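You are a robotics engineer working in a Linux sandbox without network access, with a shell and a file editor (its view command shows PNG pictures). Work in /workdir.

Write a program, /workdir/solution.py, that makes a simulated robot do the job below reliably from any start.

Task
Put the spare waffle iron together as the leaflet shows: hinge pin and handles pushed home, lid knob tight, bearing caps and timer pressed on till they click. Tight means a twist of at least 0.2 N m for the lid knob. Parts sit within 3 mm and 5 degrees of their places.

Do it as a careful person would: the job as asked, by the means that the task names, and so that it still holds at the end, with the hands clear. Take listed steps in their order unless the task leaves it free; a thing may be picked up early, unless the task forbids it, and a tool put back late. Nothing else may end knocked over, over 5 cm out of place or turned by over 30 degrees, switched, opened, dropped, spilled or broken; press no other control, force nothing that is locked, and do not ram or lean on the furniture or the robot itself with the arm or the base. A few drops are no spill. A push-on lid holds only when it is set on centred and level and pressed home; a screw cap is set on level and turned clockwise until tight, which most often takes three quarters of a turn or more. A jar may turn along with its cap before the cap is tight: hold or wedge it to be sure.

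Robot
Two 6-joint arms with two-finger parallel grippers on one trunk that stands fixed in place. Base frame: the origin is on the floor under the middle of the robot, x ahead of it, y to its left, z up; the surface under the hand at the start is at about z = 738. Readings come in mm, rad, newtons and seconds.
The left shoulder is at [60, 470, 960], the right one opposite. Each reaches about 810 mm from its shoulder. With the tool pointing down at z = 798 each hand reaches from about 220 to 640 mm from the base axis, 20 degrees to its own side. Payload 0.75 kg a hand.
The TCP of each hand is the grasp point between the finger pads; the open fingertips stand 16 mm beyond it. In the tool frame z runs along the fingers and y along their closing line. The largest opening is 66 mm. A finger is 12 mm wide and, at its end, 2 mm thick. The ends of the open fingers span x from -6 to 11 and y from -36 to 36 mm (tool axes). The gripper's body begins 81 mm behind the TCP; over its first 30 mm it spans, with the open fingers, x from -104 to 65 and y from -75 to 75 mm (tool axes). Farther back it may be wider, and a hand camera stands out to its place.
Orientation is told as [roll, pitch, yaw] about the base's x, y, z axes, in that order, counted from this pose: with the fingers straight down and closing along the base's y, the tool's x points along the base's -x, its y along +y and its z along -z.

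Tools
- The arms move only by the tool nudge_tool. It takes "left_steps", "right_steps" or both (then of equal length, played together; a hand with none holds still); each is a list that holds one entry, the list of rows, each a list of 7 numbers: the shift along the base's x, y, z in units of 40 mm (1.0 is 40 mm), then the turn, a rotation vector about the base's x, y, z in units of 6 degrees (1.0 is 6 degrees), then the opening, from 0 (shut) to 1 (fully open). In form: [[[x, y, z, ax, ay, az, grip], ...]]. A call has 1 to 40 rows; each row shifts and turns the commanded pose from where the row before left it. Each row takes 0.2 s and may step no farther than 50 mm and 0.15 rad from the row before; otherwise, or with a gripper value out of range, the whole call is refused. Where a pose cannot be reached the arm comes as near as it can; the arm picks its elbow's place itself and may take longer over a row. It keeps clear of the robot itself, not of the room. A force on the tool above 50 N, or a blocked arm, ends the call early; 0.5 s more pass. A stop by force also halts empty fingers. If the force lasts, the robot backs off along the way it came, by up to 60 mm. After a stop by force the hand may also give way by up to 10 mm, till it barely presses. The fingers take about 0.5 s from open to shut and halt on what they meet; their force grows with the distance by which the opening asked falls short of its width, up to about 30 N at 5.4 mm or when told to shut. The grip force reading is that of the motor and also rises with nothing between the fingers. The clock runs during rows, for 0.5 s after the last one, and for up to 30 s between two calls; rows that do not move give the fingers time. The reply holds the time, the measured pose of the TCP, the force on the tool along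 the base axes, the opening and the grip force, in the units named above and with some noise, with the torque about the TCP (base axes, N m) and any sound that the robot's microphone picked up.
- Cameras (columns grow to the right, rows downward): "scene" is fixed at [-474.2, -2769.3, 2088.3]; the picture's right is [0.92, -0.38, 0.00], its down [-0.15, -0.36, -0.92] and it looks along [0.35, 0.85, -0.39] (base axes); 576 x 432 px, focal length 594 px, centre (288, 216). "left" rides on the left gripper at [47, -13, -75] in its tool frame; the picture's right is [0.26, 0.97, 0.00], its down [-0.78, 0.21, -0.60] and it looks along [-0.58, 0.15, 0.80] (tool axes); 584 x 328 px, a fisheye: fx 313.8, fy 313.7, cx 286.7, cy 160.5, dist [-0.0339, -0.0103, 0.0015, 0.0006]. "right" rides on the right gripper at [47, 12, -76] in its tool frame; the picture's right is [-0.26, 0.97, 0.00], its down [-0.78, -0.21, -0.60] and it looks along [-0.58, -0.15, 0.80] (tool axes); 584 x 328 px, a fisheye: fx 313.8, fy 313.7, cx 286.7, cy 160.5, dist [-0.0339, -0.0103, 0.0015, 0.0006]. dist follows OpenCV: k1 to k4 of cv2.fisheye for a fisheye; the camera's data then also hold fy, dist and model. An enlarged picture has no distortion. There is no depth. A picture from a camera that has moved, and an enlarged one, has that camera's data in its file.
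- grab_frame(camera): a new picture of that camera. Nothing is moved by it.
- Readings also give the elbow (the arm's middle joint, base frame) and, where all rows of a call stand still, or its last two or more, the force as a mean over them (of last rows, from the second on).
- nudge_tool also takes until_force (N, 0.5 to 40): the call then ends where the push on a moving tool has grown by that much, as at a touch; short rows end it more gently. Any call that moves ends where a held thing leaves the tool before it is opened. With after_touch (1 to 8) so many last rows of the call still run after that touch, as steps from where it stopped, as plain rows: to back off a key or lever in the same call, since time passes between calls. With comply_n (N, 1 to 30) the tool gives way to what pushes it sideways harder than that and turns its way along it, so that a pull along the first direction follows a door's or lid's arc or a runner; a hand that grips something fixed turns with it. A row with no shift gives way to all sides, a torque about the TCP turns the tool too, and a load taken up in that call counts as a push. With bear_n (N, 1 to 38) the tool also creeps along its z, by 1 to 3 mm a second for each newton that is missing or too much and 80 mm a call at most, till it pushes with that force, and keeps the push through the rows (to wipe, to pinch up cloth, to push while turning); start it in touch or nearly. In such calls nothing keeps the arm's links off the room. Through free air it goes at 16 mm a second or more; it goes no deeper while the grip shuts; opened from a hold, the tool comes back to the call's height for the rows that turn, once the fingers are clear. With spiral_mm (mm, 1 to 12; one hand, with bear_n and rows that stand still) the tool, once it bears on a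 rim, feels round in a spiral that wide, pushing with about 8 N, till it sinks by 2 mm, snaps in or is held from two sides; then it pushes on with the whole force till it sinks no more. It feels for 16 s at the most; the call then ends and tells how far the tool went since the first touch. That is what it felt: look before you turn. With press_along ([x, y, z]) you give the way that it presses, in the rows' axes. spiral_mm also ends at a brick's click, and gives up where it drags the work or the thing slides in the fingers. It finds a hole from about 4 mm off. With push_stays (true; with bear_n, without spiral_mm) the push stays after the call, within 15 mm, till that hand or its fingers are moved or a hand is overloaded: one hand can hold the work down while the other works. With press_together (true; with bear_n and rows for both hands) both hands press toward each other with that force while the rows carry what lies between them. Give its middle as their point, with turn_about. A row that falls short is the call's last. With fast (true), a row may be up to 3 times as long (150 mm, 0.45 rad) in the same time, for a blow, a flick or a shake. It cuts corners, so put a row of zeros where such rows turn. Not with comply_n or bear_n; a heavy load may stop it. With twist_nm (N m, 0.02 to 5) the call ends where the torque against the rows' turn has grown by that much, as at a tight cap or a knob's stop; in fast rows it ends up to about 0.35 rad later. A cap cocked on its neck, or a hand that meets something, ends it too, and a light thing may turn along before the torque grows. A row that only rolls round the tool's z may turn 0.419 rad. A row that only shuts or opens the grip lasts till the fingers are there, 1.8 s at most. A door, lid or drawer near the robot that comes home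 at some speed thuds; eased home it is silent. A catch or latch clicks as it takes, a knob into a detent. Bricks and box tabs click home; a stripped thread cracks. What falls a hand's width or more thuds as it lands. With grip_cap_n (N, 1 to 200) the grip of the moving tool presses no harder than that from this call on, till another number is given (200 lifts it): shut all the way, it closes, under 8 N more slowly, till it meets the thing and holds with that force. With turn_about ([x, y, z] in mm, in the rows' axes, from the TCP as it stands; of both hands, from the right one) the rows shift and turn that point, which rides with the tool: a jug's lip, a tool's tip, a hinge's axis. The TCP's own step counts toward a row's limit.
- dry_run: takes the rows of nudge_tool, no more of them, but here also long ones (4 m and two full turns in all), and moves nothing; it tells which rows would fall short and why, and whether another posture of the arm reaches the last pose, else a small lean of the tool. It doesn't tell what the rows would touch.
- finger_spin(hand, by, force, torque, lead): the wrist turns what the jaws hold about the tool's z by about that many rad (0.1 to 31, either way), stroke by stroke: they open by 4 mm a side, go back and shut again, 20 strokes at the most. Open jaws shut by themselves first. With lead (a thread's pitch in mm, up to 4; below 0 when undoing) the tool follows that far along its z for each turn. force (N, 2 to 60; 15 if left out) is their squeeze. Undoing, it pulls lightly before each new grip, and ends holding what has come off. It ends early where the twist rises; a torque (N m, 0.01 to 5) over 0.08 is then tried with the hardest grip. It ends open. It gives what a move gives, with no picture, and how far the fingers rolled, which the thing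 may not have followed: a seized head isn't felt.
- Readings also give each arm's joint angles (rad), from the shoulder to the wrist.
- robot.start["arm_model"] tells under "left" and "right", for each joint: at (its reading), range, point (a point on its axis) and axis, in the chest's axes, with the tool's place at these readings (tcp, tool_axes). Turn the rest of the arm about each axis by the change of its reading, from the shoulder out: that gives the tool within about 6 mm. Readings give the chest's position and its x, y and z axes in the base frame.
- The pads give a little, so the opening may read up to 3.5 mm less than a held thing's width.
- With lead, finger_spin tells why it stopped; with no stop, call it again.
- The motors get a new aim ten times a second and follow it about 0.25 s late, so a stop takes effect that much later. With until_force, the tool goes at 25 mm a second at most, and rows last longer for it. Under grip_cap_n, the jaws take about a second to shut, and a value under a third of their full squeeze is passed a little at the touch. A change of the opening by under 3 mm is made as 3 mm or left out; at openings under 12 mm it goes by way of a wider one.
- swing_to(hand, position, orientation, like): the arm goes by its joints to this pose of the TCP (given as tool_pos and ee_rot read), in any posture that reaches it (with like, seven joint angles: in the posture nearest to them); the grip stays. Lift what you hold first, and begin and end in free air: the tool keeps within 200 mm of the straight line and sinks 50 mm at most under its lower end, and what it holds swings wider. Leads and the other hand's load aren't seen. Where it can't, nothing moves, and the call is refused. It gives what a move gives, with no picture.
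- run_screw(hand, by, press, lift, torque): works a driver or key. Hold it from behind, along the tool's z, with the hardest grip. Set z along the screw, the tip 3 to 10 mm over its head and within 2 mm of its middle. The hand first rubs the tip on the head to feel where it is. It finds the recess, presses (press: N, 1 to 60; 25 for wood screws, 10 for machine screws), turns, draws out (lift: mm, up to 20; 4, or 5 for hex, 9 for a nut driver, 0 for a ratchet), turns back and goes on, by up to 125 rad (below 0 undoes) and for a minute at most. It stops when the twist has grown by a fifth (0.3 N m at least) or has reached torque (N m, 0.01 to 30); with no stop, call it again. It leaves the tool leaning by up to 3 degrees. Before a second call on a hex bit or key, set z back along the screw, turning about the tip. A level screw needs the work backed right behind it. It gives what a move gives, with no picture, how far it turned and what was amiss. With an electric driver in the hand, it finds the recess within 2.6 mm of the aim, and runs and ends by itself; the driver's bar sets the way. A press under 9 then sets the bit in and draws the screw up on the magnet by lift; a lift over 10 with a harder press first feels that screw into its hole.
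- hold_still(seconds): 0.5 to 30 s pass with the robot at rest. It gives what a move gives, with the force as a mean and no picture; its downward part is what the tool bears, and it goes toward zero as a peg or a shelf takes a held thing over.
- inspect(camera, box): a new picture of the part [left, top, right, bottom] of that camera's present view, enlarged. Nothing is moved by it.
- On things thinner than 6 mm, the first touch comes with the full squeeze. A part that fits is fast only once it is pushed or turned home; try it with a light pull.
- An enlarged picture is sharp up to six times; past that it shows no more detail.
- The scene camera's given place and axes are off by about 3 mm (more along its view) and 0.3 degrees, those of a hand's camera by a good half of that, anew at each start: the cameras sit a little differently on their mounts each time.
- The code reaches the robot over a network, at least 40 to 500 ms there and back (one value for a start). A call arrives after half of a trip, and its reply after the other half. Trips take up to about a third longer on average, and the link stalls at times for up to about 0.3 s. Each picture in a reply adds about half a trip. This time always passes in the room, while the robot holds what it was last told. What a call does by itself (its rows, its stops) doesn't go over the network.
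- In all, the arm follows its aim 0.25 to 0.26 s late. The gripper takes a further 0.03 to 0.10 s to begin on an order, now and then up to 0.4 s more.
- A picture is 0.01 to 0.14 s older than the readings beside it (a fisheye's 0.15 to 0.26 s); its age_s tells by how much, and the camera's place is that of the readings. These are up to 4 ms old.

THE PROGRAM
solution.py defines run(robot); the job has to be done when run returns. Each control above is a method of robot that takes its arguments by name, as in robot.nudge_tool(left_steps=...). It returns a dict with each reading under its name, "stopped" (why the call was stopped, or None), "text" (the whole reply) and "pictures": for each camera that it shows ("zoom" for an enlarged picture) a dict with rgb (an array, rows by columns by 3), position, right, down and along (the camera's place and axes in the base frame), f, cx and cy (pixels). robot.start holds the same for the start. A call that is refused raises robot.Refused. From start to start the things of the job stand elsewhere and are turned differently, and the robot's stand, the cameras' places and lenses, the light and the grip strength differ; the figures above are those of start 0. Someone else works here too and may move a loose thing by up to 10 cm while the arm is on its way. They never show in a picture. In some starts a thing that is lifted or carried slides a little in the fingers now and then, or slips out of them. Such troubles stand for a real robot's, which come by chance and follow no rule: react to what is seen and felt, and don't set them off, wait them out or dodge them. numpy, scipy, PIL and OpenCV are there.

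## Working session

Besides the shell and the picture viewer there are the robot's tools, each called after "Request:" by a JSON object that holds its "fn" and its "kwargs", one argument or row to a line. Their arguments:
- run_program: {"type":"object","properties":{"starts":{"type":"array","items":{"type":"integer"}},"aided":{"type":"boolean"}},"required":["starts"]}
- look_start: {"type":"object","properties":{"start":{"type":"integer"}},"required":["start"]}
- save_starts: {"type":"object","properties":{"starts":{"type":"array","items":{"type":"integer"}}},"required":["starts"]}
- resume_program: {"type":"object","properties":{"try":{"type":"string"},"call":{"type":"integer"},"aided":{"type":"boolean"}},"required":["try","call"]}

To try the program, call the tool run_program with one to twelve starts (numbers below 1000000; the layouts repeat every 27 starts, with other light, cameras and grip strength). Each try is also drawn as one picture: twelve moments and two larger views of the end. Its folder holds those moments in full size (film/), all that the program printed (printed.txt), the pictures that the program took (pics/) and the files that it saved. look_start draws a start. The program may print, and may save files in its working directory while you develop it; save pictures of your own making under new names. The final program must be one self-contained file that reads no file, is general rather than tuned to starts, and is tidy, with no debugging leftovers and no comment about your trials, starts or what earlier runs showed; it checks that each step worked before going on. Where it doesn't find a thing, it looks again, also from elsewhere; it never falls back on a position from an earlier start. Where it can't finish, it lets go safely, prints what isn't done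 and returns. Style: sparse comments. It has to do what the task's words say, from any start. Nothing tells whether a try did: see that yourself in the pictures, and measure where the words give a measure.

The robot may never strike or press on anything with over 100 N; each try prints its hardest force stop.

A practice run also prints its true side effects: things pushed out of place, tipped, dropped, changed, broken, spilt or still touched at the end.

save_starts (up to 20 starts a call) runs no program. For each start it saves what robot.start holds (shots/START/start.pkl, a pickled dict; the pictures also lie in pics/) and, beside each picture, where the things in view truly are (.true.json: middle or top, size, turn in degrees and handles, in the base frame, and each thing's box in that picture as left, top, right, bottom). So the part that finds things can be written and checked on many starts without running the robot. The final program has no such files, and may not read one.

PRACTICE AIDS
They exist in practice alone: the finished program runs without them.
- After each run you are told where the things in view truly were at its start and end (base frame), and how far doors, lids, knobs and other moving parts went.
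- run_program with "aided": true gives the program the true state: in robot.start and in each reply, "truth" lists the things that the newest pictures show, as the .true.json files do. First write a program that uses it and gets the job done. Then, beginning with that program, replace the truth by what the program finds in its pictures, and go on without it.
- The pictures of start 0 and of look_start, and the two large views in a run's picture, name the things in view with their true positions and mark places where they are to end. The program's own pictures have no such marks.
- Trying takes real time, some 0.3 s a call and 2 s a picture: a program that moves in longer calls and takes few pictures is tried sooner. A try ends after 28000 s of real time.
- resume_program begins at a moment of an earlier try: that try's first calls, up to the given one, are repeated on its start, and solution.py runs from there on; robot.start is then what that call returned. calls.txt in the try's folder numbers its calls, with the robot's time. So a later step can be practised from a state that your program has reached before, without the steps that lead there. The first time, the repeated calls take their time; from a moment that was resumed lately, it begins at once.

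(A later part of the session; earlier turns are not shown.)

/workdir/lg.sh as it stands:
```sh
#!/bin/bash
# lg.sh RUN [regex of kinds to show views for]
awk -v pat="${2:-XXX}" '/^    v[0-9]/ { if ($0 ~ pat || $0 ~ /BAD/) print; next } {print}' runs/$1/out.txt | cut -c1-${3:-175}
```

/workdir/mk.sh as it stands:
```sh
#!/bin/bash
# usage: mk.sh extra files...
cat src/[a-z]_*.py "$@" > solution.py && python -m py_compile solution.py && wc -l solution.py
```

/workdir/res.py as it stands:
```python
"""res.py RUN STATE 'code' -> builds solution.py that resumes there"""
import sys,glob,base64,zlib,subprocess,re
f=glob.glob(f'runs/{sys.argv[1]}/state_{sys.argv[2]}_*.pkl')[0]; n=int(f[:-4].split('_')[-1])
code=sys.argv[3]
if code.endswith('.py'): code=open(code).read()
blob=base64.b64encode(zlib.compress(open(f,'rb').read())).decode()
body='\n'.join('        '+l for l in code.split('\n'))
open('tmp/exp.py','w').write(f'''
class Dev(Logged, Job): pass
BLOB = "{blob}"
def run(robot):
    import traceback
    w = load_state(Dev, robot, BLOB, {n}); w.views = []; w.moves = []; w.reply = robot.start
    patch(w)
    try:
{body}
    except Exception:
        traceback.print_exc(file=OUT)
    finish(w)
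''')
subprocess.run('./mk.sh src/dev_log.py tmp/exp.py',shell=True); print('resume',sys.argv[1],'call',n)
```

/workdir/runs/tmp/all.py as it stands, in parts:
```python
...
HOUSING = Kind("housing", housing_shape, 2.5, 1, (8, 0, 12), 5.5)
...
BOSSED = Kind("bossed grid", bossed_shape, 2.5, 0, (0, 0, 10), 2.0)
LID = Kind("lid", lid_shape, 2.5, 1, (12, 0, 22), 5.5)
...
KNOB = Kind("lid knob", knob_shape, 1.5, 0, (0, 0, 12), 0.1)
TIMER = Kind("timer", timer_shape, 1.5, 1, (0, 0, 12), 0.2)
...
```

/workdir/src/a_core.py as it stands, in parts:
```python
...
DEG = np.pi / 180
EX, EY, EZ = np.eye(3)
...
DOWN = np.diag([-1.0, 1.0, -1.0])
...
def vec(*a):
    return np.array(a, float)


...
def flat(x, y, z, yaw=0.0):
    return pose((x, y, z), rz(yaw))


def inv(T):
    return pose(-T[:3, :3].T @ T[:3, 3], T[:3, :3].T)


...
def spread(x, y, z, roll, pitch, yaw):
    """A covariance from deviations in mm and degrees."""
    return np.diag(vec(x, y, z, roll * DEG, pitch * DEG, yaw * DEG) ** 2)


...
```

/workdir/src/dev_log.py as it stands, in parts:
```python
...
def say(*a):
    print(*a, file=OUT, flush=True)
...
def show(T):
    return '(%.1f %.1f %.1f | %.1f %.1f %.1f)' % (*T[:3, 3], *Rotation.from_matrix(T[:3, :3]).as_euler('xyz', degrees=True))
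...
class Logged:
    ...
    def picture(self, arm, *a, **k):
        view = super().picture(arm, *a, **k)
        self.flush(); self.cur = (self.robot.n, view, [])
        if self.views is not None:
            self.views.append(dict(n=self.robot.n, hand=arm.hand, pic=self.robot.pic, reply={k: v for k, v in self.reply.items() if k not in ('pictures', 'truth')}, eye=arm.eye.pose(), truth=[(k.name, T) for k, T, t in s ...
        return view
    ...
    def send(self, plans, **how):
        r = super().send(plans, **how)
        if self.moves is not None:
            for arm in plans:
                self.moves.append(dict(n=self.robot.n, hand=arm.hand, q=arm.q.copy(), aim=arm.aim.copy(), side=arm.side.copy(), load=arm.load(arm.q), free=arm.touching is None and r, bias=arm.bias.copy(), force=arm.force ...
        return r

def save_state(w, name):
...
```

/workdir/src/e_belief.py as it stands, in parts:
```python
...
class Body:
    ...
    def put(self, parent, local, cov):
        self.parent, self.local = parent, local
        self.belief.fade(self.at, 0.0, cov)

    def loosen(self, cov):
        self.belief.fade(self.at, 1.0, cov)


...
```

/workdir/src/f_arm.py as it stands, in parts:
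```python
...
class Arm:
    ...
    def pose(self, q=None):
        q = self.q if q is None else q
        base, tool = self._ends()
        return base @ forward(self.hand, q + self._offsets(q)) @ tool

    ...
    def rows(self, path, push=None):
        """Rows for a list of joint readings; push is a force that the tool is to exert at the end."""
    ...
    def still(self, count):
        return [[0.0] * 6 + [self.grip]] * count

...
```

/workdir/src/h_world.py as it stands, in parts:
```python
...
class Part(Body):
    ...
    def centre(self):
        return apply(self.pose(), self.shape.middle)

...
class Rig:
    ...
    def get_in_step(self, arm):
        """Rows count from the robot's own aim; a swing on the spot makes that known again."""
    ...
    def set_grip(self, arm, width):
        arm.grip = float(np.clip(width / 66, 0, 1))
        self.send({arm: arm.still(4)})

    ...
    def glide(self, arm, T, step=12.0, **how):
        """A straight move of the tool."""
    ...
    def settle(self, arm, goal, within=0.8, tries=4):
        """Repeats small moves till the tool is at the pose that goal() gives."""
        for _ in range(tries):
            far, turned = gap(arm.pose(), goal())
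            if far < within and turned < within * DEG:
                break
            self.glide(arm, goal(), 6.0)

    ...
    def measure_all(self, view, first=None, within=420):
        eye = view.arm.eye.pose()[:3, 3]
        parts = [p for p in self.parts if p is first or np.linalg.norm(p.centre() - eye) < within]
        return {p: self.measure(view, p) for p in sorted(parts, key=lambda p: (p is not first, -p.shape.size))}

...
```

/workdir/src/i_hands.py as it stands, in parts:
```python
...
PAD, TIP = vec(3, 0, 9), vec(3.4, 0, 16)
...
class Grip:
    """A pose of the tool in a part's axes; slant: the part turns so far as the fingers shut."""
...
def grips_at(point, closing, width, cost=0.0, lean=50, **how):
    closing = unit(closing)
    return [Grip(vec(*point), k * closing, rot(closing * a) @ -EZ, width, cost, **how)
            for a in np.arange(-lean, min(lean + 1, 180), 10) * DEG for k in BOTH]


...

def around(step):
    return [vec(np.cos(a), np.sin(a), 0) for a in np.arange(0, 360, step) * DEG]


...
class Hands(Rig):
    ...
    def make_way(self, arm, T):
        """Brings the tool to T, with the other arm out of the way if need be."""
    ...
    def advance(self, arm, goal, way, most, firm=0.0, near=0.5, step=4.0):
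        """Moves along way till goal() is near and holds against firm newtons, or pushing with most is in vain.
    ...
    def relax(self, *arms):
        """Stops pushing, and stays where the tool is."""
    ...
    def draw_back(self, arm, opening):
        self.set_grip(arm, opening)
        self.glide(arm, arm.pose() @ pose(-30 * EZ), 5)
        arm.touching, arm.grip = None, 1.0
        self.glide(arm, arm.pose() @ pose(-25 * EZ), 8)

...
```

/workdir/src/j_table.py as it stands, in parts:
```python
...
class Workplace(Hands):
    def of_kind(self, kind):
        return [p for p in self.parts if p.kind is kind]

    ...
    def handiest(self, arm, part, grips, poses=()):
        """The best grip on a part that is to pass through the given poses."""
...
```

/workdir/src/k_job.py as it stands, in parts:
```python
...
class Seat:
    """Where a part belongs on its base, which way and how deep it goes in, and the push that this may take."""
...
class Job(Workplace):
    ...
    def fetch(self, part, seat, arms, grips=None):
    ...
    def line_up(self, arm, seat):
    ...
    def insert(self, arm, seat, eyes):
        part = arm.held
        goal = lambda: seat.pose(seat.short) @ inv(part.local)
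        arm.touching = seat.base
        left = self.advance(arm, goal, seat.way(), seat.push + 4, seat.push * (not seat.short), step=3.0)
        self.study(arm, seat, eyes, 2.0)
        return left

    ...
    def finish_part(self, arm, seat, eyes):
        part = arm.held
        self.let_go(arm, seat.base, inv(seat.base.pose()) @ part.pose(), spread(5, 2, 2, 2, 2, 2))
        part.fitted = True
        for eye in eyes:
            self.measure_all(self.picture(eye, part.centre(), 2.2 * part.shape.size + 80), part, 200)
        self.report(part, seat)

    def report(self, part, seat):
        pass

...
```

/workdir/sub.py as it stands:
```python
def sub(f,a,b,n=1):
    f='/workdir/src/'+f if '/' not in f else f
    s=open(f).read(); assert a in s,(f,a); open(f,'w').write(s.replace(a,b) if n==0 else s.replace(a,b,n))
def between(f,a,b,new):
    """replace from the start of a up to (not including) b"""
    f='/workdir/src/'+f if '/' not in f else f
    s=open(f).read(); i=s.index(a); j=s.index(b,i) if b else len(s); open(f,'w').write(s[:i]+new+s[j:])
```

```bash
cd /workdir && cat tmp/e.py; echo ------; sed -n '/^def run/,$p' runs/030_start24/solution.py | cut -c1-200; echo -----; ./lg.sh 032_start24 XXX 200 | tail -50; cat kin.py src/dev_kin.py; cat vv.py
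```

```text
arm = w.right
knob = w.of_kind(KNOB)[0]
seat = Seat(w.lid, flat(0, 0, 35), 15.6, 3)
def truth(tag):
    w.picture(w.left, knob.centre(), 140)
    say('   ', tag, [(k.name[:6], t['centre'][:2], t['foot_top_z'], t['yaw']) for k, _, t in w.robot.truth if k in (KNOB, BOSSED, LID)])
def info():
    say('   c%d q5 %.1f lag %.2f M%s f%s w%.1f g%.1f' % (w.robot.n, arm.q[5] / DEG, (arm.aim[5] + arm.bias[5] - arm.q[5]) / DEG, w.reply['right_moment'], arm.force.round(), arm.width, w.reply['right_grasp_force']), show(inv(seat.pose()) @ arm.pose() @ pose(PAD * EZ, DOWN)))
w.relax(arm)
q = arm.last.copy()
def roll(to, step=0.14, **how):
    w.get_in_step(arm)
    n = int(abs(to - q[5]) / step) + 1
    path = [np.r_[q[:5], a] for a in np.linspace(q[5], to, n + 1)[1:]]
    free = w.send({arm: arm.rows(path) + arm.still(2)}, **how)
    q[5] = to if free else arm.q[5]
    info()
    return free
sunk, stop = 0, False
T = arm.pose(q)
for stroke in range(7):
    w.set_grip(arm, 44)
    roll(-2.6)
    w.settle(arm, lambda: shifted(arm.pose(q), -1.0 * (stroke > 0) * EZ), 0.5, 2)
    q = arm.joints(shifted(arm.pose(q), -1.0 * (stroke > 0) * EZ))
    arm.grip = 0.0
    w.send({arm: arm.still(6)}, grip_cap_n=12); info()
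    for to in (0, 2.6):
        stop = not roll(to, twist_nm=0.15)
        truth('stroke %d' % stroke)
        if stop: break
    save_state(w, 'st%d' % stroke)
    if stop: break
------
def run_steps(w, first, last):
    w.frame.fitted = True
    for k, (step, *how) in enumerate(w.steps()):
        if first <= k <= last:
            say('#### step', k, step.__name__, 'c%d t%.0f cpu%.0f' % (w.robot.n, w.reply['time'], time.process_time()))
            step(*how); save_state(w, 's%d' % (k + 1))
def patch(w):
    w.clicks = getattr(w, "clicks", 0)
    for arm in w.arms:
        arm.eased = None
        if not hasattr(arm, 'borne'): arm.borne, arm.borne_at = 0.0, np.zeros(3)

class Dev(Logged, Job): pass
BLOB = "eJzsvHk01u33NoxMScjUhChjyRDJdG1CmWcJSWYyEyJDZEiShCQlQxGSzBLXNoTMZJ6TTIlCJVG89/P8Xt1rPeu913ru9f3rXeu7/7CW9dnWdV6ntY99nMd57E8Q+d0ikv+JgHj+KAoPV0tXz3itKEpLG6eLNrbxUaRW8VGUCv/zS3i8rkBw/P/KI9WJj2J1
def run(robot):
    import traceback
    w = load_state(Dev, robot, BLOB, 691); w.views = []; w.moves = []; w.reply = robot.start
    patch(w)
    try:
        seat = Seat(w.housing, flat(-116, -13, 30), 60, 25, EY, (0, 45, 10)); arm = w.right; pin = arm.held
        way = seat.way(); eyes = [w.right, w.left]
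        goal = lambda: seat.pose() @ inv(pin.local)
        left = lambda: (goal()[:3, 3] - arm.pose()[:3, 3]) @ way
        w.relax(arm)
        for shift, tilt, force in ((1.5, 0, 1.5), (1.5, 2, 2), (2.5, 3, 3), (1.5, 2, 7)):
            base = shifted(goal(), (2 - left()) * way); pivot = apply(w.housing.pose(), (-116, 0, 40)); u = unit(np.cross(way, EZ))
            poses = []
            for a in np.arange(1, 25) * np.pi / 6:
                d = (np.cos(a) * u + np.sin(a) * EZ) * min(1, a / 2, (4 * np.pi - a) / 2)
                poses.append(pose(pivot, rot(tilt * DEG * d)) @ shifted(base, shift * d - pivot))
            w.play(arm, poses, force * way)
            w.advanced(arm, goal, way, force)
            w.study(arm, seat, eyes, 1.0); w.report(pin, seat)
        w.relax(arm)
        T0 = arm.pose(); last = arm.q
        for d in range(2, 16, 2):
            q = arm.joints(shifted(T0, -d * way)); arm.last = last
            w.send({arm: arm.rows(list(np.linspace(last, q, 3)[1:])) + arm.still(1)}); last = q
            w.advanced(arm, lambda: shifted(T0, -d * way), -way, 0)
        w.study(arm, seat, eyes, 1.0); w.report(pin, seat)
        w.finish_part(arm, seat, eyes)
        grip = w.handiest(arm, pin, pokes_at(vec(0, -50, 10), EY))
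        w.reach_for(arm, pin, grip)
        w.advance(arm, lambda: seat.pose(-7) @ grip.T, way, 4, step=3)
        w.relax(arm)
        w.glide(arm, shifted(arm.pose(), -8 * way), 4)
        w.draw_back(arm, 0)
        pin.put(w.housing, seat.local, spread(0.5, 3, 0.5, 1, 3, 1))
        w.measure_all(w.picture(arm, pin.centre(), 150), pin, 200); w.report(pin, seat)
        save_state(w, 's11')
        
    except Exception:
        traceback.print_exc(file=OUT)
    finish(w)
-----
   c777 q5 -148.7 lag -0.43 M[0.01, -0.06, -0.05] f[6. 7. 0.] w44.5 g0.1 (0.4 1.8 15.7 | 0.4 0.0 -80.4)
   c780 q5 -148.7 lag -0.41 M[0.14, -0.16, 0.03] f[-1. -0. -2.] w27.5 g9.6 (1.6 0.3 15.6 | 0.7 -0.4 -80.4)
   c781 q5 -0.1 lag 0.25 M[0.29, 0.01, 0.04] f[ 2.  2. -1.] w27.5 g9.9 (-1.4 2.1 15.9 | 0.6 -0.1 130.5)
    stroke 0 [('bossed', [408.0, -122.0], [878.0, 936.0], 156.0), ('lid', [413.0, -184.0], [884.0, 931.0], -86.0), ('lid kn', [408.0, -122.0], [924.0, 945.0], 20.0)]
   c783 q5 149.4 lag -0.24 M[0.28, 0.03, 0.06] f[ 4.  4. -2.] w27.2 g9.7 (1.6 0.8 15.2 | 0.3 -0.4 -18.4)
    stroke 0 [('bossed', [408.0, -123.0], [878.0, 936.0], 155.0), ('lid', [412.0, -185.0], [884.0, 931.0], -86.0), ('lid kn', [408.0, -123.0], [924.0, 945.0], -129.0)]
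## saved st0 784
   c786 q5 -148.4 lag -0.67 M[-0.11, -0.02, -0.02] f[-4. -4. -1.] w44.2 g0.1 (1.3 2.7 15.6 | 0.3 -0.4 -81.0)
   c789 q5 -148.7 lag -0.41 M[0.03, -0.07, 0.0] f[11. 11. -0.] w29.0 g10.1 (1.1 2.4 14.3 | 0.3 -0.3 -80.7)
   c790 q5 0.1 lag 0.03 M[0.14, -0.25, 0.06] f[9. 9. 0.] w29.0 g10.0 (0.5 0.7 13.6 | 0.6 0.4 130.2)
    stroke 1 [('bossed', [408.0, -121.0], [878.0, 936.0], 155.0), ('lid', [413.0, -184.0], [885.0, 931.0], -86.0), ('lid kn', [409.0, -121.0], [923.0, 944.0], 82.0)]
   c792 q5 149.3 lag -0.21 M[0.29, -0.04, 0.04] f[ 3.  3. -1.] w29.0 g9.1 (-0.3 0.9 13.3 | 0.2 -0.4 -18.3)
    stroke 1 [('bossed', [407.0, -123.0], [878.0, 936.0], 155.0), ('lid', [411.0, -185.0], [884.0, 931.0], -87.0), ('lid kn', [407.0, -123.0], [923.0, 944.0], -66.0)]
## saved st1 793
   c795 q5 -148.2 lag -0.91 M[0.07, -0.15, -0.01] f[ 1.  1. -2.] w44.0 g0.0 (1.1 3.3 17.8 | 0.2 0.0 -81.2)
   c798 q5 -148.5 lag -0.62 M[-0.11, 0.21, 0.01] f[2. 2. 1.] w28.5 g9.6 (1.3 1.4 13.8 | 0.3 -0.2 -80.8)
   c799 q5 -0.2 lag 0.33 M[-0.24, 0.21, 0.09] f[5. 5. 5.] w28.5 g9.7 (-0.5 1.4 13.1 | 0.5 0.5 130.6)
    stroke 2 [('bossed', [409.0, -121.0], [878.0, 936.0], 155.0), ('lid', [414.0, -183.0], [885.0, 931.0], -86.0), ('lid kn', [409.0, -121.0], [922.0, 943.0], 146.0)]
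   c801 q5 149.3 lag -0.21 M[0.13, -0.1, 0.03] f[ 8.  8. -5.] w28.5 g10.0 (0.0 1.4 12.9 | 0.2 -0.0 -18.5)
    stroke 2 [('bossed', [408.0, -123.0], [878.0, 936.0], 155.0), ('lid', [411.0, -185.0], [884.0, 931.0], -87.0), ('lid kn', [407.0, -123.0], [922.0, 943.0], -3.0)]
## saved st2 802
   c804 q5 -148.2 lag -0.88 M[0.08, -0.29, 0.01] f[-8. -8. -2.] w44.5 g0.1 (0.6 2.7 13.6 | 0.3 -0.4 -81.1)
   c807 q5 -148.7 lag -0.43 M[-0.17, 0.15, -0.02] f[12. 11.  0.] w27.8 g9.5 (0.9 1.9 12.5 | 0.3 -0.4 -80.7)
   c808 q5 0.2 lag -0.05 M[0.08, -0.18, 0.08] f[7. 7. 0.] w27.8 g9.8 (0.6 0.5 11.9 | 0.5 0.2 130.2)
    stroke 3 [('bossed', [408.0, -121.0], [878.0, 936.0], 155.0), ('lid', [412.0, -184.0], [885.0, 931.0], -87.0), ('lid kn', [408.0, -121.0], [921.0, 942.0], -152.0)]
   c810 q5 149.2 lag -0.08 M[0.31, -0.12, 0.03] f[-10.  -9.  -0.] w27.8 g9.2 (0.3 1.2 11.5 | 0.0 -0.5 -18.3)
    stroke 3 [('bossed', [408.0, -123.0], [878.0, 936.0], 154.0), ('lid', [411.0, -185.0], [885.0, 931.0], -87.0), ('lid kn', [408.0, -123.0], [921.0, 942.0], 59.0)]
## saved st3 811
   c813 q5 -148.5 lag -0.64 M[-0.06, -0.08, -0.01] f[-1. -1. -2.] w43.8 g0.0 (1.0 1.6 14.3 | 0.4 -0.4 -80.8)
   c816 q5 -148.5 lag -0.59 M[0.0, 0.06, 0.02] f[10. 10.  0.] w29.5 g9.8 (1.2 1.8 11.6 | 0.3 -0.4 -80.8)
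   c817 q5 -0.1 lag 0.29 M[0.14, -0.23, 0.05] f[7. 7. 0.] w29.5 g9.6 (0.5 0.4 11.2 | 0.6 0.2 130.5)
    stroke 4 [('bossed', [408.0, -122.0], [878.0, 936.0], 154.0), ('lid', [411.0, -184.0], [885.0, 931.0], -87.0), ('lid kn', [408.0, -122.0], [920.0, 941.0], -89.0)]
   !! call 819 nudge_tool {'stopped': 'stopped in row 19 (right hand): the torque grew by the amount asked; the commanded pose is now the measured one'}
   c819 q5 135.4 lag -0.00 M[-0.2, 0.09, -0.22] f[1. 0. 1.] w27.5 g9.9 (1.2 1.0 10.9 | 0.0 -0.6 -4.5)
    stroke 4 [('bossed', [408.0, -122.0], [878.0, 936.0], 154.0), ('lid', [411.0, -185.0], [885.0, 931.0], -86.0), ('lid kn', [408.0, -122.0], [920.0, 941.0], 157.0)]
## saved st4 820
import pickle,os,sys,glob,traceback
sys.path.insert(0,'/workdir')
from topview import truth_of
TR={s:truth_of(s) for s in range(27)}
src=''.join(open(f).read() for f in sorted(glob.glob('/workdir/src/[a-z]_*.py'))+['/workdir/src/dev_log.py','/workdir/src/dev_kin.py'])
os.makedirs('/workdir/runs/tmp',exist_ok=True); os.chdir('/workdir/runs/tmp'); open('all.py','w').write(src)
exec(compile(src,'all.py','exec'))
Arm.learn=lambda self:None
Top=globals().get('Job',Workplace)
class Dev(Kin,Top): pass
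class Fake:
    class Refused(Exception): pass
def draw(w,k=0.33):
    im=np.full((int(760*k),int(1560*k),3),255,np.uint8)
    px=lambda P:((np.c_[680-P[:,1],920-P[:,0]])*k).astype(int)
    for sy in (470,-470): cv2.circle(im,tuple(px(np.array([[60,sy]]))[0].tolist()),int(560*k),(180,220,180),1)
    cv2.polylines(im,[px(apply(w.axes,[(*p,0) for p in rectangle((w.low[0],w.high[0]),(w.low[1],w.high[1]))]))],True,(200,200,200))
    COL={BLOCK:(255,100,0),CAP:(0,0,0),HANDLE:(0,0,255),PIN:(255,0,255),KNOB:(60,60,60),TIMER:(0,160,160)}
    for p in w.parts:
        for u,v in px(apply(p.pose(),p.kind.skin)):
            if 0<=v<im.shape[0] and 0<=u<im.shape[1]: im[v,u]=COL.get(p.kind,(150,150,150))
    return im
ims=[]
for s in eval(sys.argv[1]):
    f=Fake(); f.start=pickle.load(open(f'/workdir/shots/{s}/start.pkl','rb')); w=Dev(f); t0=time.process_time()
    T=true_parts(dict(truth=TR[s])); zt=T[0][1][2,3]; w.table.local[2,3]=zt
    for k,P,t in T: w.parts.append(Part(w.belief,k,w.table,shifted(P,(0,0,-zt)),spread(3,3,.15,.05,.05,1)))
    w.leaflet=apply(w.of_kind(FRAME)[0].pose(),crust(corners(pm(260),(135,345),(0,275)),12.0))
    say('START',s); res='ok'; im=None
    try:
        for arm in w.arms: w.rest(arm)
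        w.plan_table(); w.make_room(); w.bring_frame(); im=draw(w)
        if len(sys.argv)>2: w.assemble()
    except Trouble as e: res=str(e); say('TROUBLE',e); traceback.print_exc(file=OUT)
    print(s,len(T),res,'calls',w.calls,'pics',w.pics,'cpu %.0f'%(time.process_time()-t0),w.frame.pose()[:2,3],flush=True)
    im=draw(w) if im is None else im; cv2.putText(im,'%d %s'%(s,res),(5,15),0,0.5,(0,0,0)); ims.append(im)
while len(ims)%4: ims.append(ims[0]*0)
cv2.imwrite('/workdir/tmp/a.png',np.vstack([np.hstack(ims[i:i+4]) for i in range(0,len(ims),4)]))

class Kin:
    """kinematic stand-in: arms go exactly where planned, pictures always agree"""
    def send(self, plans, **how):
        for arm in plans:
            arm.q = arm.last.copy()
            arm.width = 66 * arm.grip if arm.grip > 0 or getattr(arm, 'meets', None) is None else arm.meets
        self.calls += 1
        return True
    calls = pics = 0
    def get_in_step(self, arm): pass
    def picture(self, arm, *a):
        self.pics += 1
        return type('V', (), dict(arm=arm))
    def measure(self, view, part, least=0): return True
    def calibrate_mount(self, arm): pass
    def study_housing(self, *a): pass
    def grasp(self, arm, part, grip):
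        arm.meets = grip.width
        super().grasp(arm, part, grip)
    def take(self, arm, part, grip):
        T = part.pose() @ grip.T
        say('  take', part.kind.name, arm.hand, 'r %.0f tilt %.0f slant %.0f' % (np.linalg.norm((T[:3, 3] - shoulder(arm.hand))[:2]), np.arccos(-T[2, 2] * .99999) / DEG, grip.slant / DEG))
        super().take(arm, part, grip)
    def let_go(self, arm, base, local, cov):
        T = arm.pose()
        say('     put', 'r %.0f tilt %.0f effort %.1f' % (np.linalg.norm((T[:3, 3] - shoulder(arm.hand))[:2]), np.arccos(-T[2, 2] * .99999) / DEG, self.effort(arm, arm.q, arm.held.kind.weight)))
        super().let_go(arm, base, local, cov)
for _name in ('learn',): pass
import sys,glob,cv2,numpy as np
d=sys.argv[1]; fs=sorted(glob.glob(f'runs/{d}/v*.jpg')); cols=int(sys.argv[2]); k=float(sys.argv[3])
if len(sys.argv)>4:
    sel=[]
    for a in sys.argv[4:]:
        lo,hi=(a.split('-')+[a])[:2]; sel+=[f for f in fs if int(lo)<=int(f[-8:-4])<=int(hi)]
    fs=sel
ims=[cv2.imread(f) for f in fs]; ims=[cv2.resize(i,None,fx=k,fy=k,interpolation=cv2.INTER_AREA if k<1 else cv2.INTER_CUBIC) for i in ims]
rows=[]
for i in range(0,len(ims),cols):
    r=ims[i:i+cols]; h=max(x.shape[0] for x in r); w=max(x.shape[1] for x in ims)
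    M=np.zeros((h,w*cols,3),np.uint8)
    for j,x in enumerate(r): M[:x.shape[0],j*w:j*w+x.shape[1]]=x
    rows.append(M)
cv2.imwrite('tmp/a.png',np.vstack(rows)); print(len(ims))
```

View /workdir/start0/pics/000_scene.png

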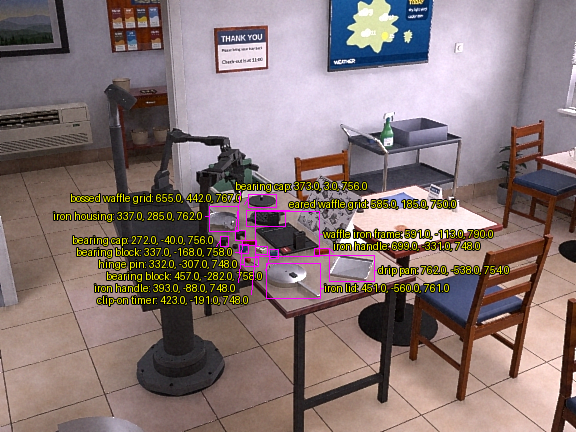

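```bash
cd /workdir && ls runs/ | tr '\n' ' '; ls runs/016_start24 | grep -v '^v0' ; cat runs/016_start24/printed.txt | head; ls runs/032_start24 | grep -v '^v0'; du -sh runs; df -h . | tail -1
```

```text
003_start0 004_start0 005_start1 006_start7 007_start1 007_start11 007_start3 007_start4 007_start8 008_start12 008_start3 008_start7 009_start12 010_start3 010_start7 011_start12 012_start16 012_start2 013_start16 014_start24 015_start24 016_start24 017_start24 018_start24 019_start24 020_start24 021_start24 022_start24 023_start24 024_start24 025_start24 026_start24 027_start24 028_start24 029_start24 030_start24 031_start24 032_start24 tmp calls.txt
film.png
moves.pkl
out.txt
printed.txt
solution.py
state_frame_258.pkl
state_room_209.pkl
views.pkl
calls.txt
film
film.png
moves.pkl
out.txt
pics
printed.txt
solution.py
state_st0_784.pkl
state_st1_793.pkl
state_st2_802.pkl
state_st3_811.pkl
state_st4_820.pkl
views.pkl
622M	runs
/dev/vda        252G  2.2G   79G   3% /
```

```bash
cd /workdir && cat > tmp/e.py <<'EOF'
arm = w.right
knob = w.of_kind(KNOB)[0]
seat = Seat(w.lid, flat(0, 0, 35), 15.6, 3)
def truth(tag, kinds=(KNOB, BOSSED, LID)):
    w.picture(w.left, knob.centre(), 190)
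    say('   ', tag, [(k.name[:6], t['centre'][:2], t['foot_top_z'], t['yaw']) for k, _, t in w.robot.truth if k in kinds])
def info():
    say('   c%d q5 %.1f lag %.2f M%s f%s w%.1f g%.1f' % (w.robot.n, arm.q[5] / DEG, (arm.aim[5] + arm.bias[5] - arm.q[5]) / DEG, w.reply['right_moment'], arm.force.round(), arm.width, w.reply['right_grasp_force']), show(inv(seat.pose()) @ arm.pose() @ pose(PAD * EZ, DOWN)))
q = arm.q.copy()
def roll(to, step=0.14, **how):
    w.get_in_step(arm)
    n = int(abs(to - q[5]) / step) + 1
    path = [np.r_[q[:5], a] for a in np.linspace(q[5], to, n + 1)[1:]]
    free = w.send({arm: arm.rows(path) + arm.still(2)}, **how)
    q[5] = to if free else arm.q[5]
    info()
    return free
w.set_grip(arm, 44)
roll(-1.0)
arm.grip = 0.0
w.send({arm: arm.still(6)}, grip_cap_n=200); info()
truth('gripped')
for k in range(22):
    roll(q[5] + 2 * DEG, 0.02)
    if k % 2: truth('k %d' % k)
    if abs(w.reply['right_moment'][2]) > 1.5: break
roll(arm.q[5], 0.02)
w.finish_part(arm, seat, [w.right, w.left])
truth('released')
save_state(w, 's12')
timer = w.of_kind(TIMER)[0]
seat = Seat(w.lid, flat(57.75, 0, 36), 10, 30)
arm = w.fetch(timer, seat, [w.right])
eyes = w.line_up(arm, seat)
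save_state(w, 't0')
w.insert(arm, seat, eyes)
w.report(timer, seat)
w.finish_part(arm, seat, eyes)
truth('timer', (TIMER, LID, KNOB))
save_state(w, 's13')
EOF
python res.py 032_start24 st4 tmp/e.py
```

```text
2403 solution.py
resume 032_start24 call 820
```

Request:
{"fn": "resume_program", "kwargs": {
  "try": "032_start24",
  "call": 820,
  "aided": true
}}

```text
start 24: the program ran to its end; ended at 1648 s after 84 calls; force stops 0; side effects: none; picture: runs/033_start24/film.png
truly, at the start (base frame, mm): waffle iron frame middle [633.0, -211.0, 801.0], turned -84.0 degrees; drip pan middle [691.0, -685.0, 765.0], turned -79.0 degrees; bearing block middle [437.0, -111.0, 769.0], turned -101.0 degrees; bearing block middle [483.0, -187.0, 769.0], turned -83.0 degrees; iron housing middle [367.0, 201.0, 774.0], turned -83.0 degrees; eared waffle grid middle [614.0, 105.0, 762.0], turned -84.0 degrees; bossed waffle grid middle [598.0, 346.0, 778.0], turned -77.0 degrees; iron lid middle [440.0, -622.0, 772.0], turned -85.0 degrees; hinge pin middle [359.0, -319.0, 759.0], turned -109.0 degrees; iron handle middle [478.0, -350.0, 759.0], turned -101.0 degrees; iron handle middle [589.0, -448.0, 759.0], turned -9.0 degrees; bearing cap middle [454.0, -45.0, 767.0], turned -74.0 degrees; bearing cap middle [315.0, -118.0, 767.0], turned -178.0 degrees; lid knob middle [429.0, -172.0, 760.0], turned 180.0 degrees; clip-on timer middle [705.0, -468.0, 759.0], turned -68.0 degrees
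truly, at the end (base frame, mm): waffle iron frame middle [408.0, -122.0, 801.0], turned -86.0 degrees; drip pan middle [409.0, -121.0, 783.0], turned 94.0 degrees; iron housing middle [412.0, -163.0, 880.0], turned -86.0 degrees; eared waffle grid middle [408.0, -122.0, 872.0], turned -85.0 degrees; iron lid middle [411.0, -185.0, 908.0], turned -86.0 degrees; hinge pin middle [386.0, -7.0, 895.0], turned -86.0 degrees; iron handle middle [395.0, -717.0, 759.0], turned 97.0 degrees; iron handle middle [589.0, -448.0, 759.0], turned -9.0 degrees; bearing cap middle [397.0, 28.0, 871.0], turned -86.0 degrees; bearing cap middle [420.0, -271.0, 871.0], turned -85.0 degrees; lid knob middle [408.0, -122.0, 930.0], turned 135.0 degrees; clip-on timer middle [411.0, -180.0, 931.0], turned -86.0 degrees
```

```bash
cd /workdir && ./lg.sh 033_start24 "timer" 215
```

```text
   c823 q5 -56.9 lag -0.51 M[-0.16, 0.17, -0.02] f[4. 4. 1.] w44.2 g0.1 (0.9 0.9 10.1 | -0.3 0.8 -172.0)
   c824 q5 -57.0 lag -0.42 M[-0.18, 0.18, 0.01] f[4. 4. 2.] w28.2 g33.3 (0.8 0.9 10.1 | -0.3 0.8 -171.8)
    gripped [('lid', [411.0, -184.0], [885.0, 931.0], -86.0), ('lid kn', [408.0, -122.0], [920.0, 941.0], 157.0)]
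   c826 q5 -56.2 lag 1.02 M[0.22, -0.29, 0.17] f[ -9. -10.  -6.] w28.2 g33.8 (0.9 0.3 10.4 | -0.2 0.9 -172.6)
   c827 q5 -55.0 lag 1.81 M[-0.24, 0.26, 0.3] f[ 1.  1. -1.] w28.0 g32.9 (0.4 0.3 10.4 | -0.2 0.8 -173.8)
    k 1 [('lid', [409.0, -184.0], [885.0, 931.0], -87.0), ('lid kn', [407.0, -122.0], [920.0, 941.0], 156.0)]
   c829 q5 -52.9 lag 1.79 M[-0.03, 0.14, 0.34] f[-0. -1. -2.] w28.0 g32.1 (0.1 0.0 10.4 | -0.3 0.8 -175.8)
   c830 q5 -50.7 lag 1.52 M[-0.26, 0.27, 0.3] f[-7. -8. -5.] w27.8 g31.5 (0.3 -0.3 10.5 | -0.1 0.9 -178.1)
    k 3 [('lid', [409.0, -184.0], [885.0, 931.0], -87.0), ('lid kn', [407.0, -121.0], [920.0, 941.0], 156.0)]
   c832 q5 -48.7 lag 1.56 M[-0.08, 0.1, 0.29] f[ 2.  2. -3.] w27.5 g30.7 (-0.3 -0.6 10.5 | -0.2 0.9 -180.0)
   c833 q5 -46.2 lag 1.03 M[-0.14, 0.13, 0.24] f[ 6.  6. -1.] w27.0 g29.7 (-0.3 -0.5 10.5 | -0.2 0.9 177.5)
    k 5 [('lid', [408.0, -184.0], [885.0, 931.0], -87.0), ('lid kn', [406.0, -121.0], [920.0, 941.0], 155.0)]
   c835 q5 -44.7 lag 1.53 M[-0.05, 0.1, 0.3] f[ 6.  6. -1.] w27.0 g29.1 (-0.5 -0.6 10.5 | -0.2 0.9 176.0)
   c836 q5 -43.4 lag 2.24 M[0.06, -0.03, 0.45] f[ 4.  4. -2.] w27.0 g28.6 (-0.5 -0.6 10.5 | -0.3 0.9 174.8)
    k 7 [('lid', [408.0, -184.0], [884.0, 931.0], -88.0), ('lid kn', [406.0, -121.0], [920.0, 941.0], 154.0)]
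   c838 q5 -41.5 lag 2.35 M[-0.07, 0.12, 0.45] f[ 6.  6. -1.] w27.0 g29.1 (-0.6 -0.7 10.5 | -0.3 0.9 172.9)
   c839 q5 -39.9 lag 2.76 M[-0.1, 0.15, 0.46] f[ 6.  6. -1.] w27.0 g29.5 (-0.6 -0.7 10.5 | -0.4 0.9 171.3)
    k 9 [('lid', [408.0, -184.0], [884.0, 931.0], -88.0), ('lid kn', [406.0, -121.0], [920.0, 941.0], 150.0)]
   c841 q5 -38.0 lag 2.80 M[-0.12, 0.2, 0.5] f[ 6.  5. -1.] w27.0 g28.4 (-0.7 -0.8 10.5 | -0.4 0.8 169.3)
   c842 q5 -36.3 lag 3.10 M[-0.11, 0.25, 0.54] f[ 6.  5. -1.] w27.0 g28.8 (-0.7 -0.8 10.5 | -0.5 0.8 167.7)
    k 11 [('lid', [408.0, -184.0], [884.0, 931.0], -88.0), ('lid kn', [406.0, -121.0], [920.0, 941.0], 148.0)]
   c844 q5 -34.6 lag 3.42 M[-0.17, 0.31, 0.6] f[10. 10.  1.] w27.0 g28.4 (-0.8 -0.8 10.5 | -0.4 0.8 165.9)
   c845 q5 -32.4 lag 3.25 M[-0.1, 0.24, 0.62] f[ 7.  6. -1.] w26.8 g27.8 (-0.8 -0.9 10.3 | -0.5 0.8 163.8)
    k 13 [('lid', [408.0, -184.0], [884.0, 931.0], -88.0), ('lid kn', [406.0, -121.0], [920.0, 941.0], 145.0)]
   c847 q5 -30.7 lag 3.58 M[-0.11, 0.25, 0.64] f[ 6.  6. -1.] w26.8 g28.5 (-0.9 -0.9 10.3 | -0.6 0.7 162.2)
   c848 q5 -28.9 lag 3.75 M[-0.03, 0.19, 0.66] f[ 8.  7. -1.] w26.8 g28.3 (-0.9 -0.9 10.3 | -0.5 0.8 160.3)
    k 15 [('lid', [408.0, -184.0], [884.0, 932.0], -88.0), ('lid kn', [406.0, -122.0], [920.0, 941.0], 142.0)]
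   c850 q5 -27.3 lag 4.18 M[-0.01, 0.13, 0.72] f[ 8.  7. -1.] w26.8 g28.3 (-0.9 -0.8 10.3 | -0.5 0.7 158.7)
   c851 q5 -25.5 lag 4.31 M[-0.11, 0.3, 0.74] f[ 9.  8. -0.] w26.8 g28.6 (-0.9 -0.8 10.3 | -0.5 0.6 156.8)
    k 17 [('lid', [408.0, -184.0], [884.0, 932.0], -88.0), ('lid kn', [406.0, -122.0], [920.0, 941.0], 139.0)]
   c853 q5 -23.5 lag 4.36 M[-0.07, 0.29, 0.76] f[10.  8.  0.] w26.8 g28.9 (-0.9 -0.8 10.3 | -0.6 0.7 154.9)
   c854 q5 -21.8 lag 4.63 M[-0.08, 0.35, 0.81] f[13. 12.  3.] w26.8 g28.3 (-0.9 -0.7 10.3 | -0.6 0.6 153.2)
    k 19 [('lid', [408.0, -184.0], [884.0, 932.0], -88.0), ('lid kn', [406.0, -121.0], [920.0, 941.0], 136.0)]
   c856 q5 -20.0 lag 4.86 M[-0.05, 0.33, 0.84] f[13. 12.  3.] w27.0 g28.9 (-0.9 -0.7 10.3 | -0.7 0.6 151.4)
   c857 q5 -18.2 lag 5.09 M[-0.11, 0.33, 0.86] f[13. 12.  3.] w27.0 g29.0 (-0.8 -0.8 10.3 | -0.8 0.6 149.7)
    k 21 [('lid', [408.0, -184.0], [884.0, 932.0], -88.0), ('lid kn', [406.0, -121.0], [920.0, 941.0], 134.0)]
   c859 q5 -17.9 lag -0.51 M[-0.04, 0.11, 0.06] f[ 9.  9. -0.] w27.0 g29.0 (-1.0 -0.2 10.9 | -0.9 0.5 149.4)
   REPORT c865 lid knob vs seat (-0.2 0.1 -0.2 | 0.7 0.4 -90.8) truth [406.0, -121.0, 930.0] z[920.0, 941.0] yaw 134.0
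    released [('lid', [408.0, -184.0], [885.0, 931.0], -87.0), ('lid kn', [406.0, -121.0], [920.0, 941.0], 134.0)]
## saved s12 866
== take timer right c866 r 645 tilt 30 slant 0
    v868 r timer         ok  m0.73 n199 s 2.3 d(-0.0 0.6 -0.6 | -0.1 -0.0 -0.4) err [ 1.85 -1.55 -2.72] -0.8
      adv c872 r F0.0 left -0.4 off (-0.3 0.3 -0.6 | 0.1 0.1 -0.4) w62.0 f[-19.   1.   4.] dq[ 0.2  1.  -0.4 -0.1 -0.1 -0.2]
    v875 r timer         ok  m0.73 n224 s 2.5 d(0.5 -1.1 0.9 | 0.4 -0.8 0.0) err [ 0.12 -1.41 -2.68] -1.1
   held w47.0 (-0.1 -0.2 -1.3 | 0.6 -0.4 -0.3)
    v878 r timer         ok  m0.76 n234 s 1.2 d(-0.2 -0.2 0.6 | 0.8 0.3 0.6) err [-0.45  1.13 -0.54] -0.2
    v878 r lid           BAD m0.42 n182 s 4.5 d(-0.1 0.3 -0.6 | -0.2 -0.1 0.1) err [ 1.46  0.59 -1.72] 1.3
    v879 l timer         ok  m0.72 n228 s 4.4 d(-0.8 -1.2 0.8 | -0.9 -0.2 0.0) err [-1.03  1.06 -0.29] -0.1
    v879 l lid           BAD m0.36 n282 s12.5 d(-0.1 -1.0 -0.2 | 0.0 -0.1 0.4) err [ 1.48  0.61 -1.75] 1.4
    v882 r timer         ok  m0.74 n235 s 0.6 d(-0.1 0.1 -0.0 | 0.5 0.1 0.2) err [-0.24  0.75 -0.73] -0.5
    v882 r lid           BAD m0.21 n 99 s 1.4 d(-0.3 0.1 0.0 | -0.0 -0.1 0.0) err [ 1.45  0.6  -1.74] 1.3
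    v883 l timer         ok  m0.72 n206 s 1.7 d(-0.2 -0.3 -0.1 | -0.6 -0.2 -0.0) err [-0.26  0.87 -0.78] -0.5
    v883 l lid           BAD m0.34 n266 s12.1 d(-0.2 -0.7 0.0 | 0.0 -0.2 0.4) err [ 1.42  0.59 -1.76] 1.3
## saved t0 884
      adv c885 r F0.0 left 10.6 off (-0.6 -0.0 10.6 | -0.0 0.0 0.1) w47.0 f[1. 1. 5.] dq[ 0.1  0.6  0.9 -0.8 -0.5  0.6]
      adv c886 r F0.0 left 10.1 off (0.4 0.7 10.1 | 0.0 -0.4 0.5) w47.0 f[2. 3. 8.] dq[ 0.   0.8  1.  -0.6 -0.3  0.8]
      adv c887 r F1.8 left 9.9 off (0.2 0.7 9.9 | -0.2 -0.4 0.7) w47.0 f[2. 3. 9.] dq[-0.   0.9  1.2 -0.1  0.1  0.9]
      adv c888 r F4.2 left 9.9 off (0.1 0.5 9.9 | -0.2 -0.5 0.3) w47.0 f[-1. -1. 10.] dq[-0.2  1.1  1.3  0.4  0.1  0.2]
      adv c889 r F7.5 left 9.9 off (0.1 0.5 9.9 | -0.2 -0.5 0.5) w47.0 f[ 0.  1. 15.] dq[-0.1  1.5  1.6  0.5  0.3  0.1]
      adv c890 r F11.9 left 9.4 off (-1.3 0.3 9.4 | -0.3 -0.3 0.4) w47.0 f[-3. -4. 17.] dq[-0.2  1.9  1.8  0.6  0.2  0.1]
      adv c891 r F17.8 left 3.8 off (-1.3 -0.5 3.8 | -0.5 0.3 -0.3) w47.0 f[-0.  1. 19.] dq[-0.2  2.   1.8  0.7  0.  -0.4]
      adv c892 r F15.2 left 2.7 off (0.3 -0.3 2.7 | -0.2 -0.2 -0.0) w47.0 f[ 2.  4. 25.] dq[-0.1  2.2  2.1  0.4 -0.  -0.1]
      adv c893 r F15.2 left 2.6 off (0.6 -0.1 2.6 | -0.1 -0.4 0.0) w47.0 f[ 3.  6. 25.] dq[-0.1  2.3  2.1  0.8  0.1 -0.1]
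      adv c894 r F22.3 left 2.0 off (0.7 -0.1 2.0 | 0.0 -0.4 0.1) w47.0 f[-1. -0. 28.] dq[ 0.   3.   2.6  1.1  0.6 -0.1]
      adv c895 r F31.9 left -0.5 off (-0.1 -1.1 -0.5 | -0.2 -0.1 -0.0) w47.0 f[ 3.  3. 36.] dq[ 0.1  3.9  3.1  1.5  0.9 -0. ]
    v896 r timer         ok  m0.71 n227 s 2.9 d(-0.2 -0.7 1.0 | -4.7 0.5 -0.4) err [-1.28  0.3  -0.43] -0.0
    v897 l timer         ok  m0.74 n142 s 2.5 d(0.1 -0.2 -0.3 | -0.6 -0.2 -0.2) err [-1.55  0.62 -0.2 ] -0.2
   REPORT c897 timer vs seat (0.5 -0.9 0.8 | -5.0 -0.1 -0.5) truth [411.0, -180.0, 931.0] z[920.0, 943.0] yaw -86.0
    v902 r timer         ok  m0.78 n267 s 2.1 d(-0.2 -0.7 0.4 | -2.8 -0.1 -0.0) err [-1.95  0.81  0.12] -0.2
    v903 l timer         ok  m0.72 n321 s 4.2 d(-0.4 -0.3 0.4 | 1.1 0.5 0.3) err [-2.26  1.24  0.31] 0.1
   REPORT c903 timer vs seat (-0.2 -1.5 1.3 | -6.9 0.3 -0.2) truth [411.0, -180.0, 931.0] z[920.0, 943.0] yaw -86.0
    timer [('lid', [411.0, -185.0], [885.0, 931.0], -86.0), ('lid kn', [408.0, -122.0], [920.0, 941.0], 135.0), ('timer', [411.0, -180.0], [920.0, 943.0], -86.0)]
## saved s13 904
```

```bash
cd /workdir && rm -f tmp/a.png; python vv.py 033_start24 3 0.8 882 883 896 897 902 903
```

```text
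6
```

View /workdir/tmp/a.png

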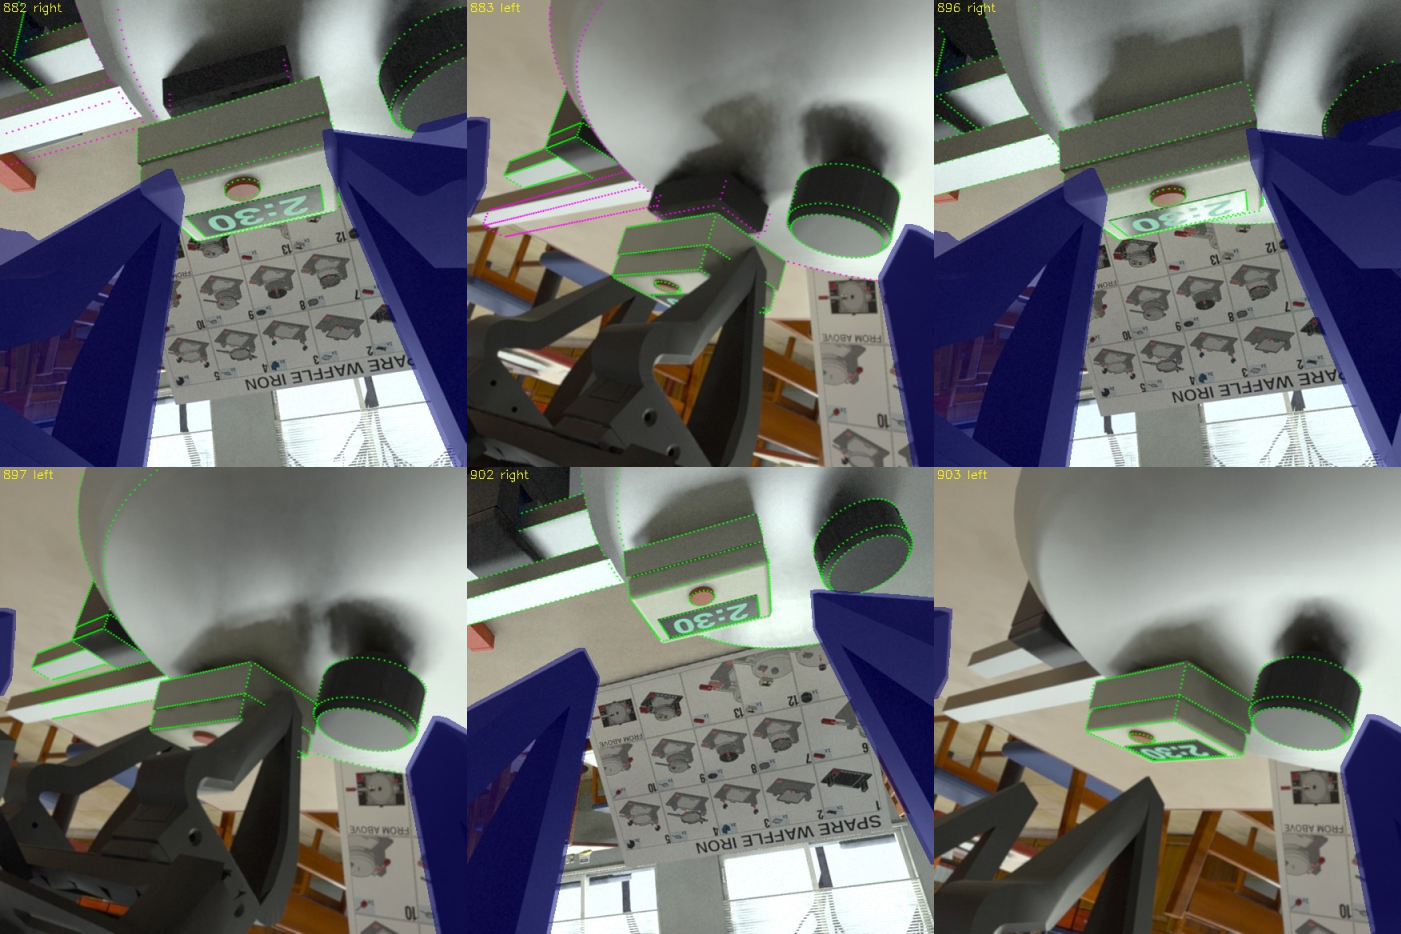

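```bash
cd /workdir && python - <<'EOF'
from sub import *
sub('src/i_hands.py','''def around(step):''','''def presses_on(point, closing, opening):
    """Poses in which the tips of the parted fingers stand on a level face."""
    return [Grip(vec(*point) + g.T[:3, :3] @ (PAD - TIP), g.T[:3, 1], g.T[:3, 2], opening, 2 * (1 + g.T[2, 2]), play=0)
            for g in grips_at(point, closing, opening, lean=20)]


def around(step):''')
EOF
cat > tmp/e.py <<'EOF'
arm = w.right
timer = w.of_kind(TIMER)[0]
def truth(tag, kinds=(TIMER, LID, KNOB, HOUSING)):
    w.measure_all(w.picture(w.left, timer.centre(), 150), timer)
    say('   ', tag, [(k.name[:6], t['centre'][:2], t['foot_top_z'], t['yaw']) for k, _, t in w.robot.truth if k in kinds])
    w.report(timer, seat)
seat = Seat(w.lid, flat(57.75, 0, 36), 10, 30)
timer.put(w.lid, flat(57.75, 0, 37.5), spread(1, 1, 1, 4, 3, 2))
grip = w.handiest(arm, timer, presses_on((0, 0, 19.5), EX, 30))
at = lambda out: seat.pose(out) @ grip.T
w.make_way(arm, at(50))
arm.grip = grip.opening / 66
w.measure_all(w.picture(arm), timer)
w.glide(arm, at(20), 6); w.settle(arm, lambda: at(12), 1.0, 3)
truth('before')
arm.touching = timer
w.advance(arm, lambda: at(0), -EZ, 38, 38)
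truth('pressed')
w.relax(arm)
w.draw_back(arm, grip.opening)
timer.loosen(spread(1, 1, 2, 4, 3, 2))
w.measure_all(w.picture(arm, timer.centre(), 150), timer)
truth('after')
save_state(w, 's13')
EOF
python res.py 033_start24 s13 tmp/e.py
```

```text
2393 solution.py
resume 033_start24 call 904
```

Request:
{"fn": "resume_program", "kwargs": {
  "try": "033_start24",
  "call": 904,
  "aided": true
}}

```text
start 24: the program ran to its end; ended at 1682 s after 18 calls; force stops 0; side effects: none; picture: runs/034_start24/film.png
truly, at the start (base frame, mm): waffle iron frame middle [633.0, -211.0, 801.0], turned -84.0 degrees; drip pan middle [691.0, -685.0, 765.0], turned -79.0 degrees; bearing block middle [437.0, -111.0, 769.0], turned -101.0 degrees; bearing block middle [483.0, -187.0, 769.0], turned -83.0 degrees; iron housing middle [367.0, 201.0, 774.0], turned -83.0 degrees; eared waffle grid middle [614.0, 105.0, 762.0], turned -84.0 degrees; bossed waffle grid middle [598.0, 346.0, 778.0], turned -77.0 degrees; iron lid middle [440.0, -622.0, 772.0], turned -85.0 degrees; hinge pin middle [359.0, -319.0, 759.0], turned -109.0 degrees; iron handle middle [478.0, -350.0, 759.0], turned -101.0 degrees; iron handle middle [589.0, -448.0, 759.0], turned -9.0 degrees; bearing cap middle [454.0, -45.0, 767.0], turned -74.0 degrees; bearing cap middle [315.0, -118.0, 767.0], turned -178.0 degrees; lid knob middle [429.0, -172.0, 760.0], turned 180.0 degrees; clip-on timer middle [705.0, -468.0, 759.0], turned -68.0 degrees
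truly, at the end (base frame, mm): waffle iron frame middle [408.0, -122.0, 801.0], turned -86.0 degrees; drip pan middle [409.0, -121.0, 783.0], turned 94.0 degrees; iron housing middle [412.0, -163.0, 880.0], turned -86.0 degrees; eared waffle grid middle [408.0, -122.0, 872.0], turned -85.0 degrees; iron lid middle [411.0, -185.0, 908.0], turned -86.0 degrees; hinge pin middle [386.0, -7.0, 895.0], turned -86.0 degrees; iron handle middle [395.0, -717.0, 759.0], turned 97.0 degrees; iron handle middle [589.0, -448.0, 759.0], turned -9.0 degrees; bearing cap middle [397.0, 28.0, 871.0], turned -86.0 degrees; bearing cap middle [420.0, -271.0, 871.0], turned -85.0 degrees; lid knob middle [408.0, -123.0, 930.0], turned 135.0 degrees; clip-on timer middle [411.0, -181.0, 930.0], turned -86.0 degrees
```

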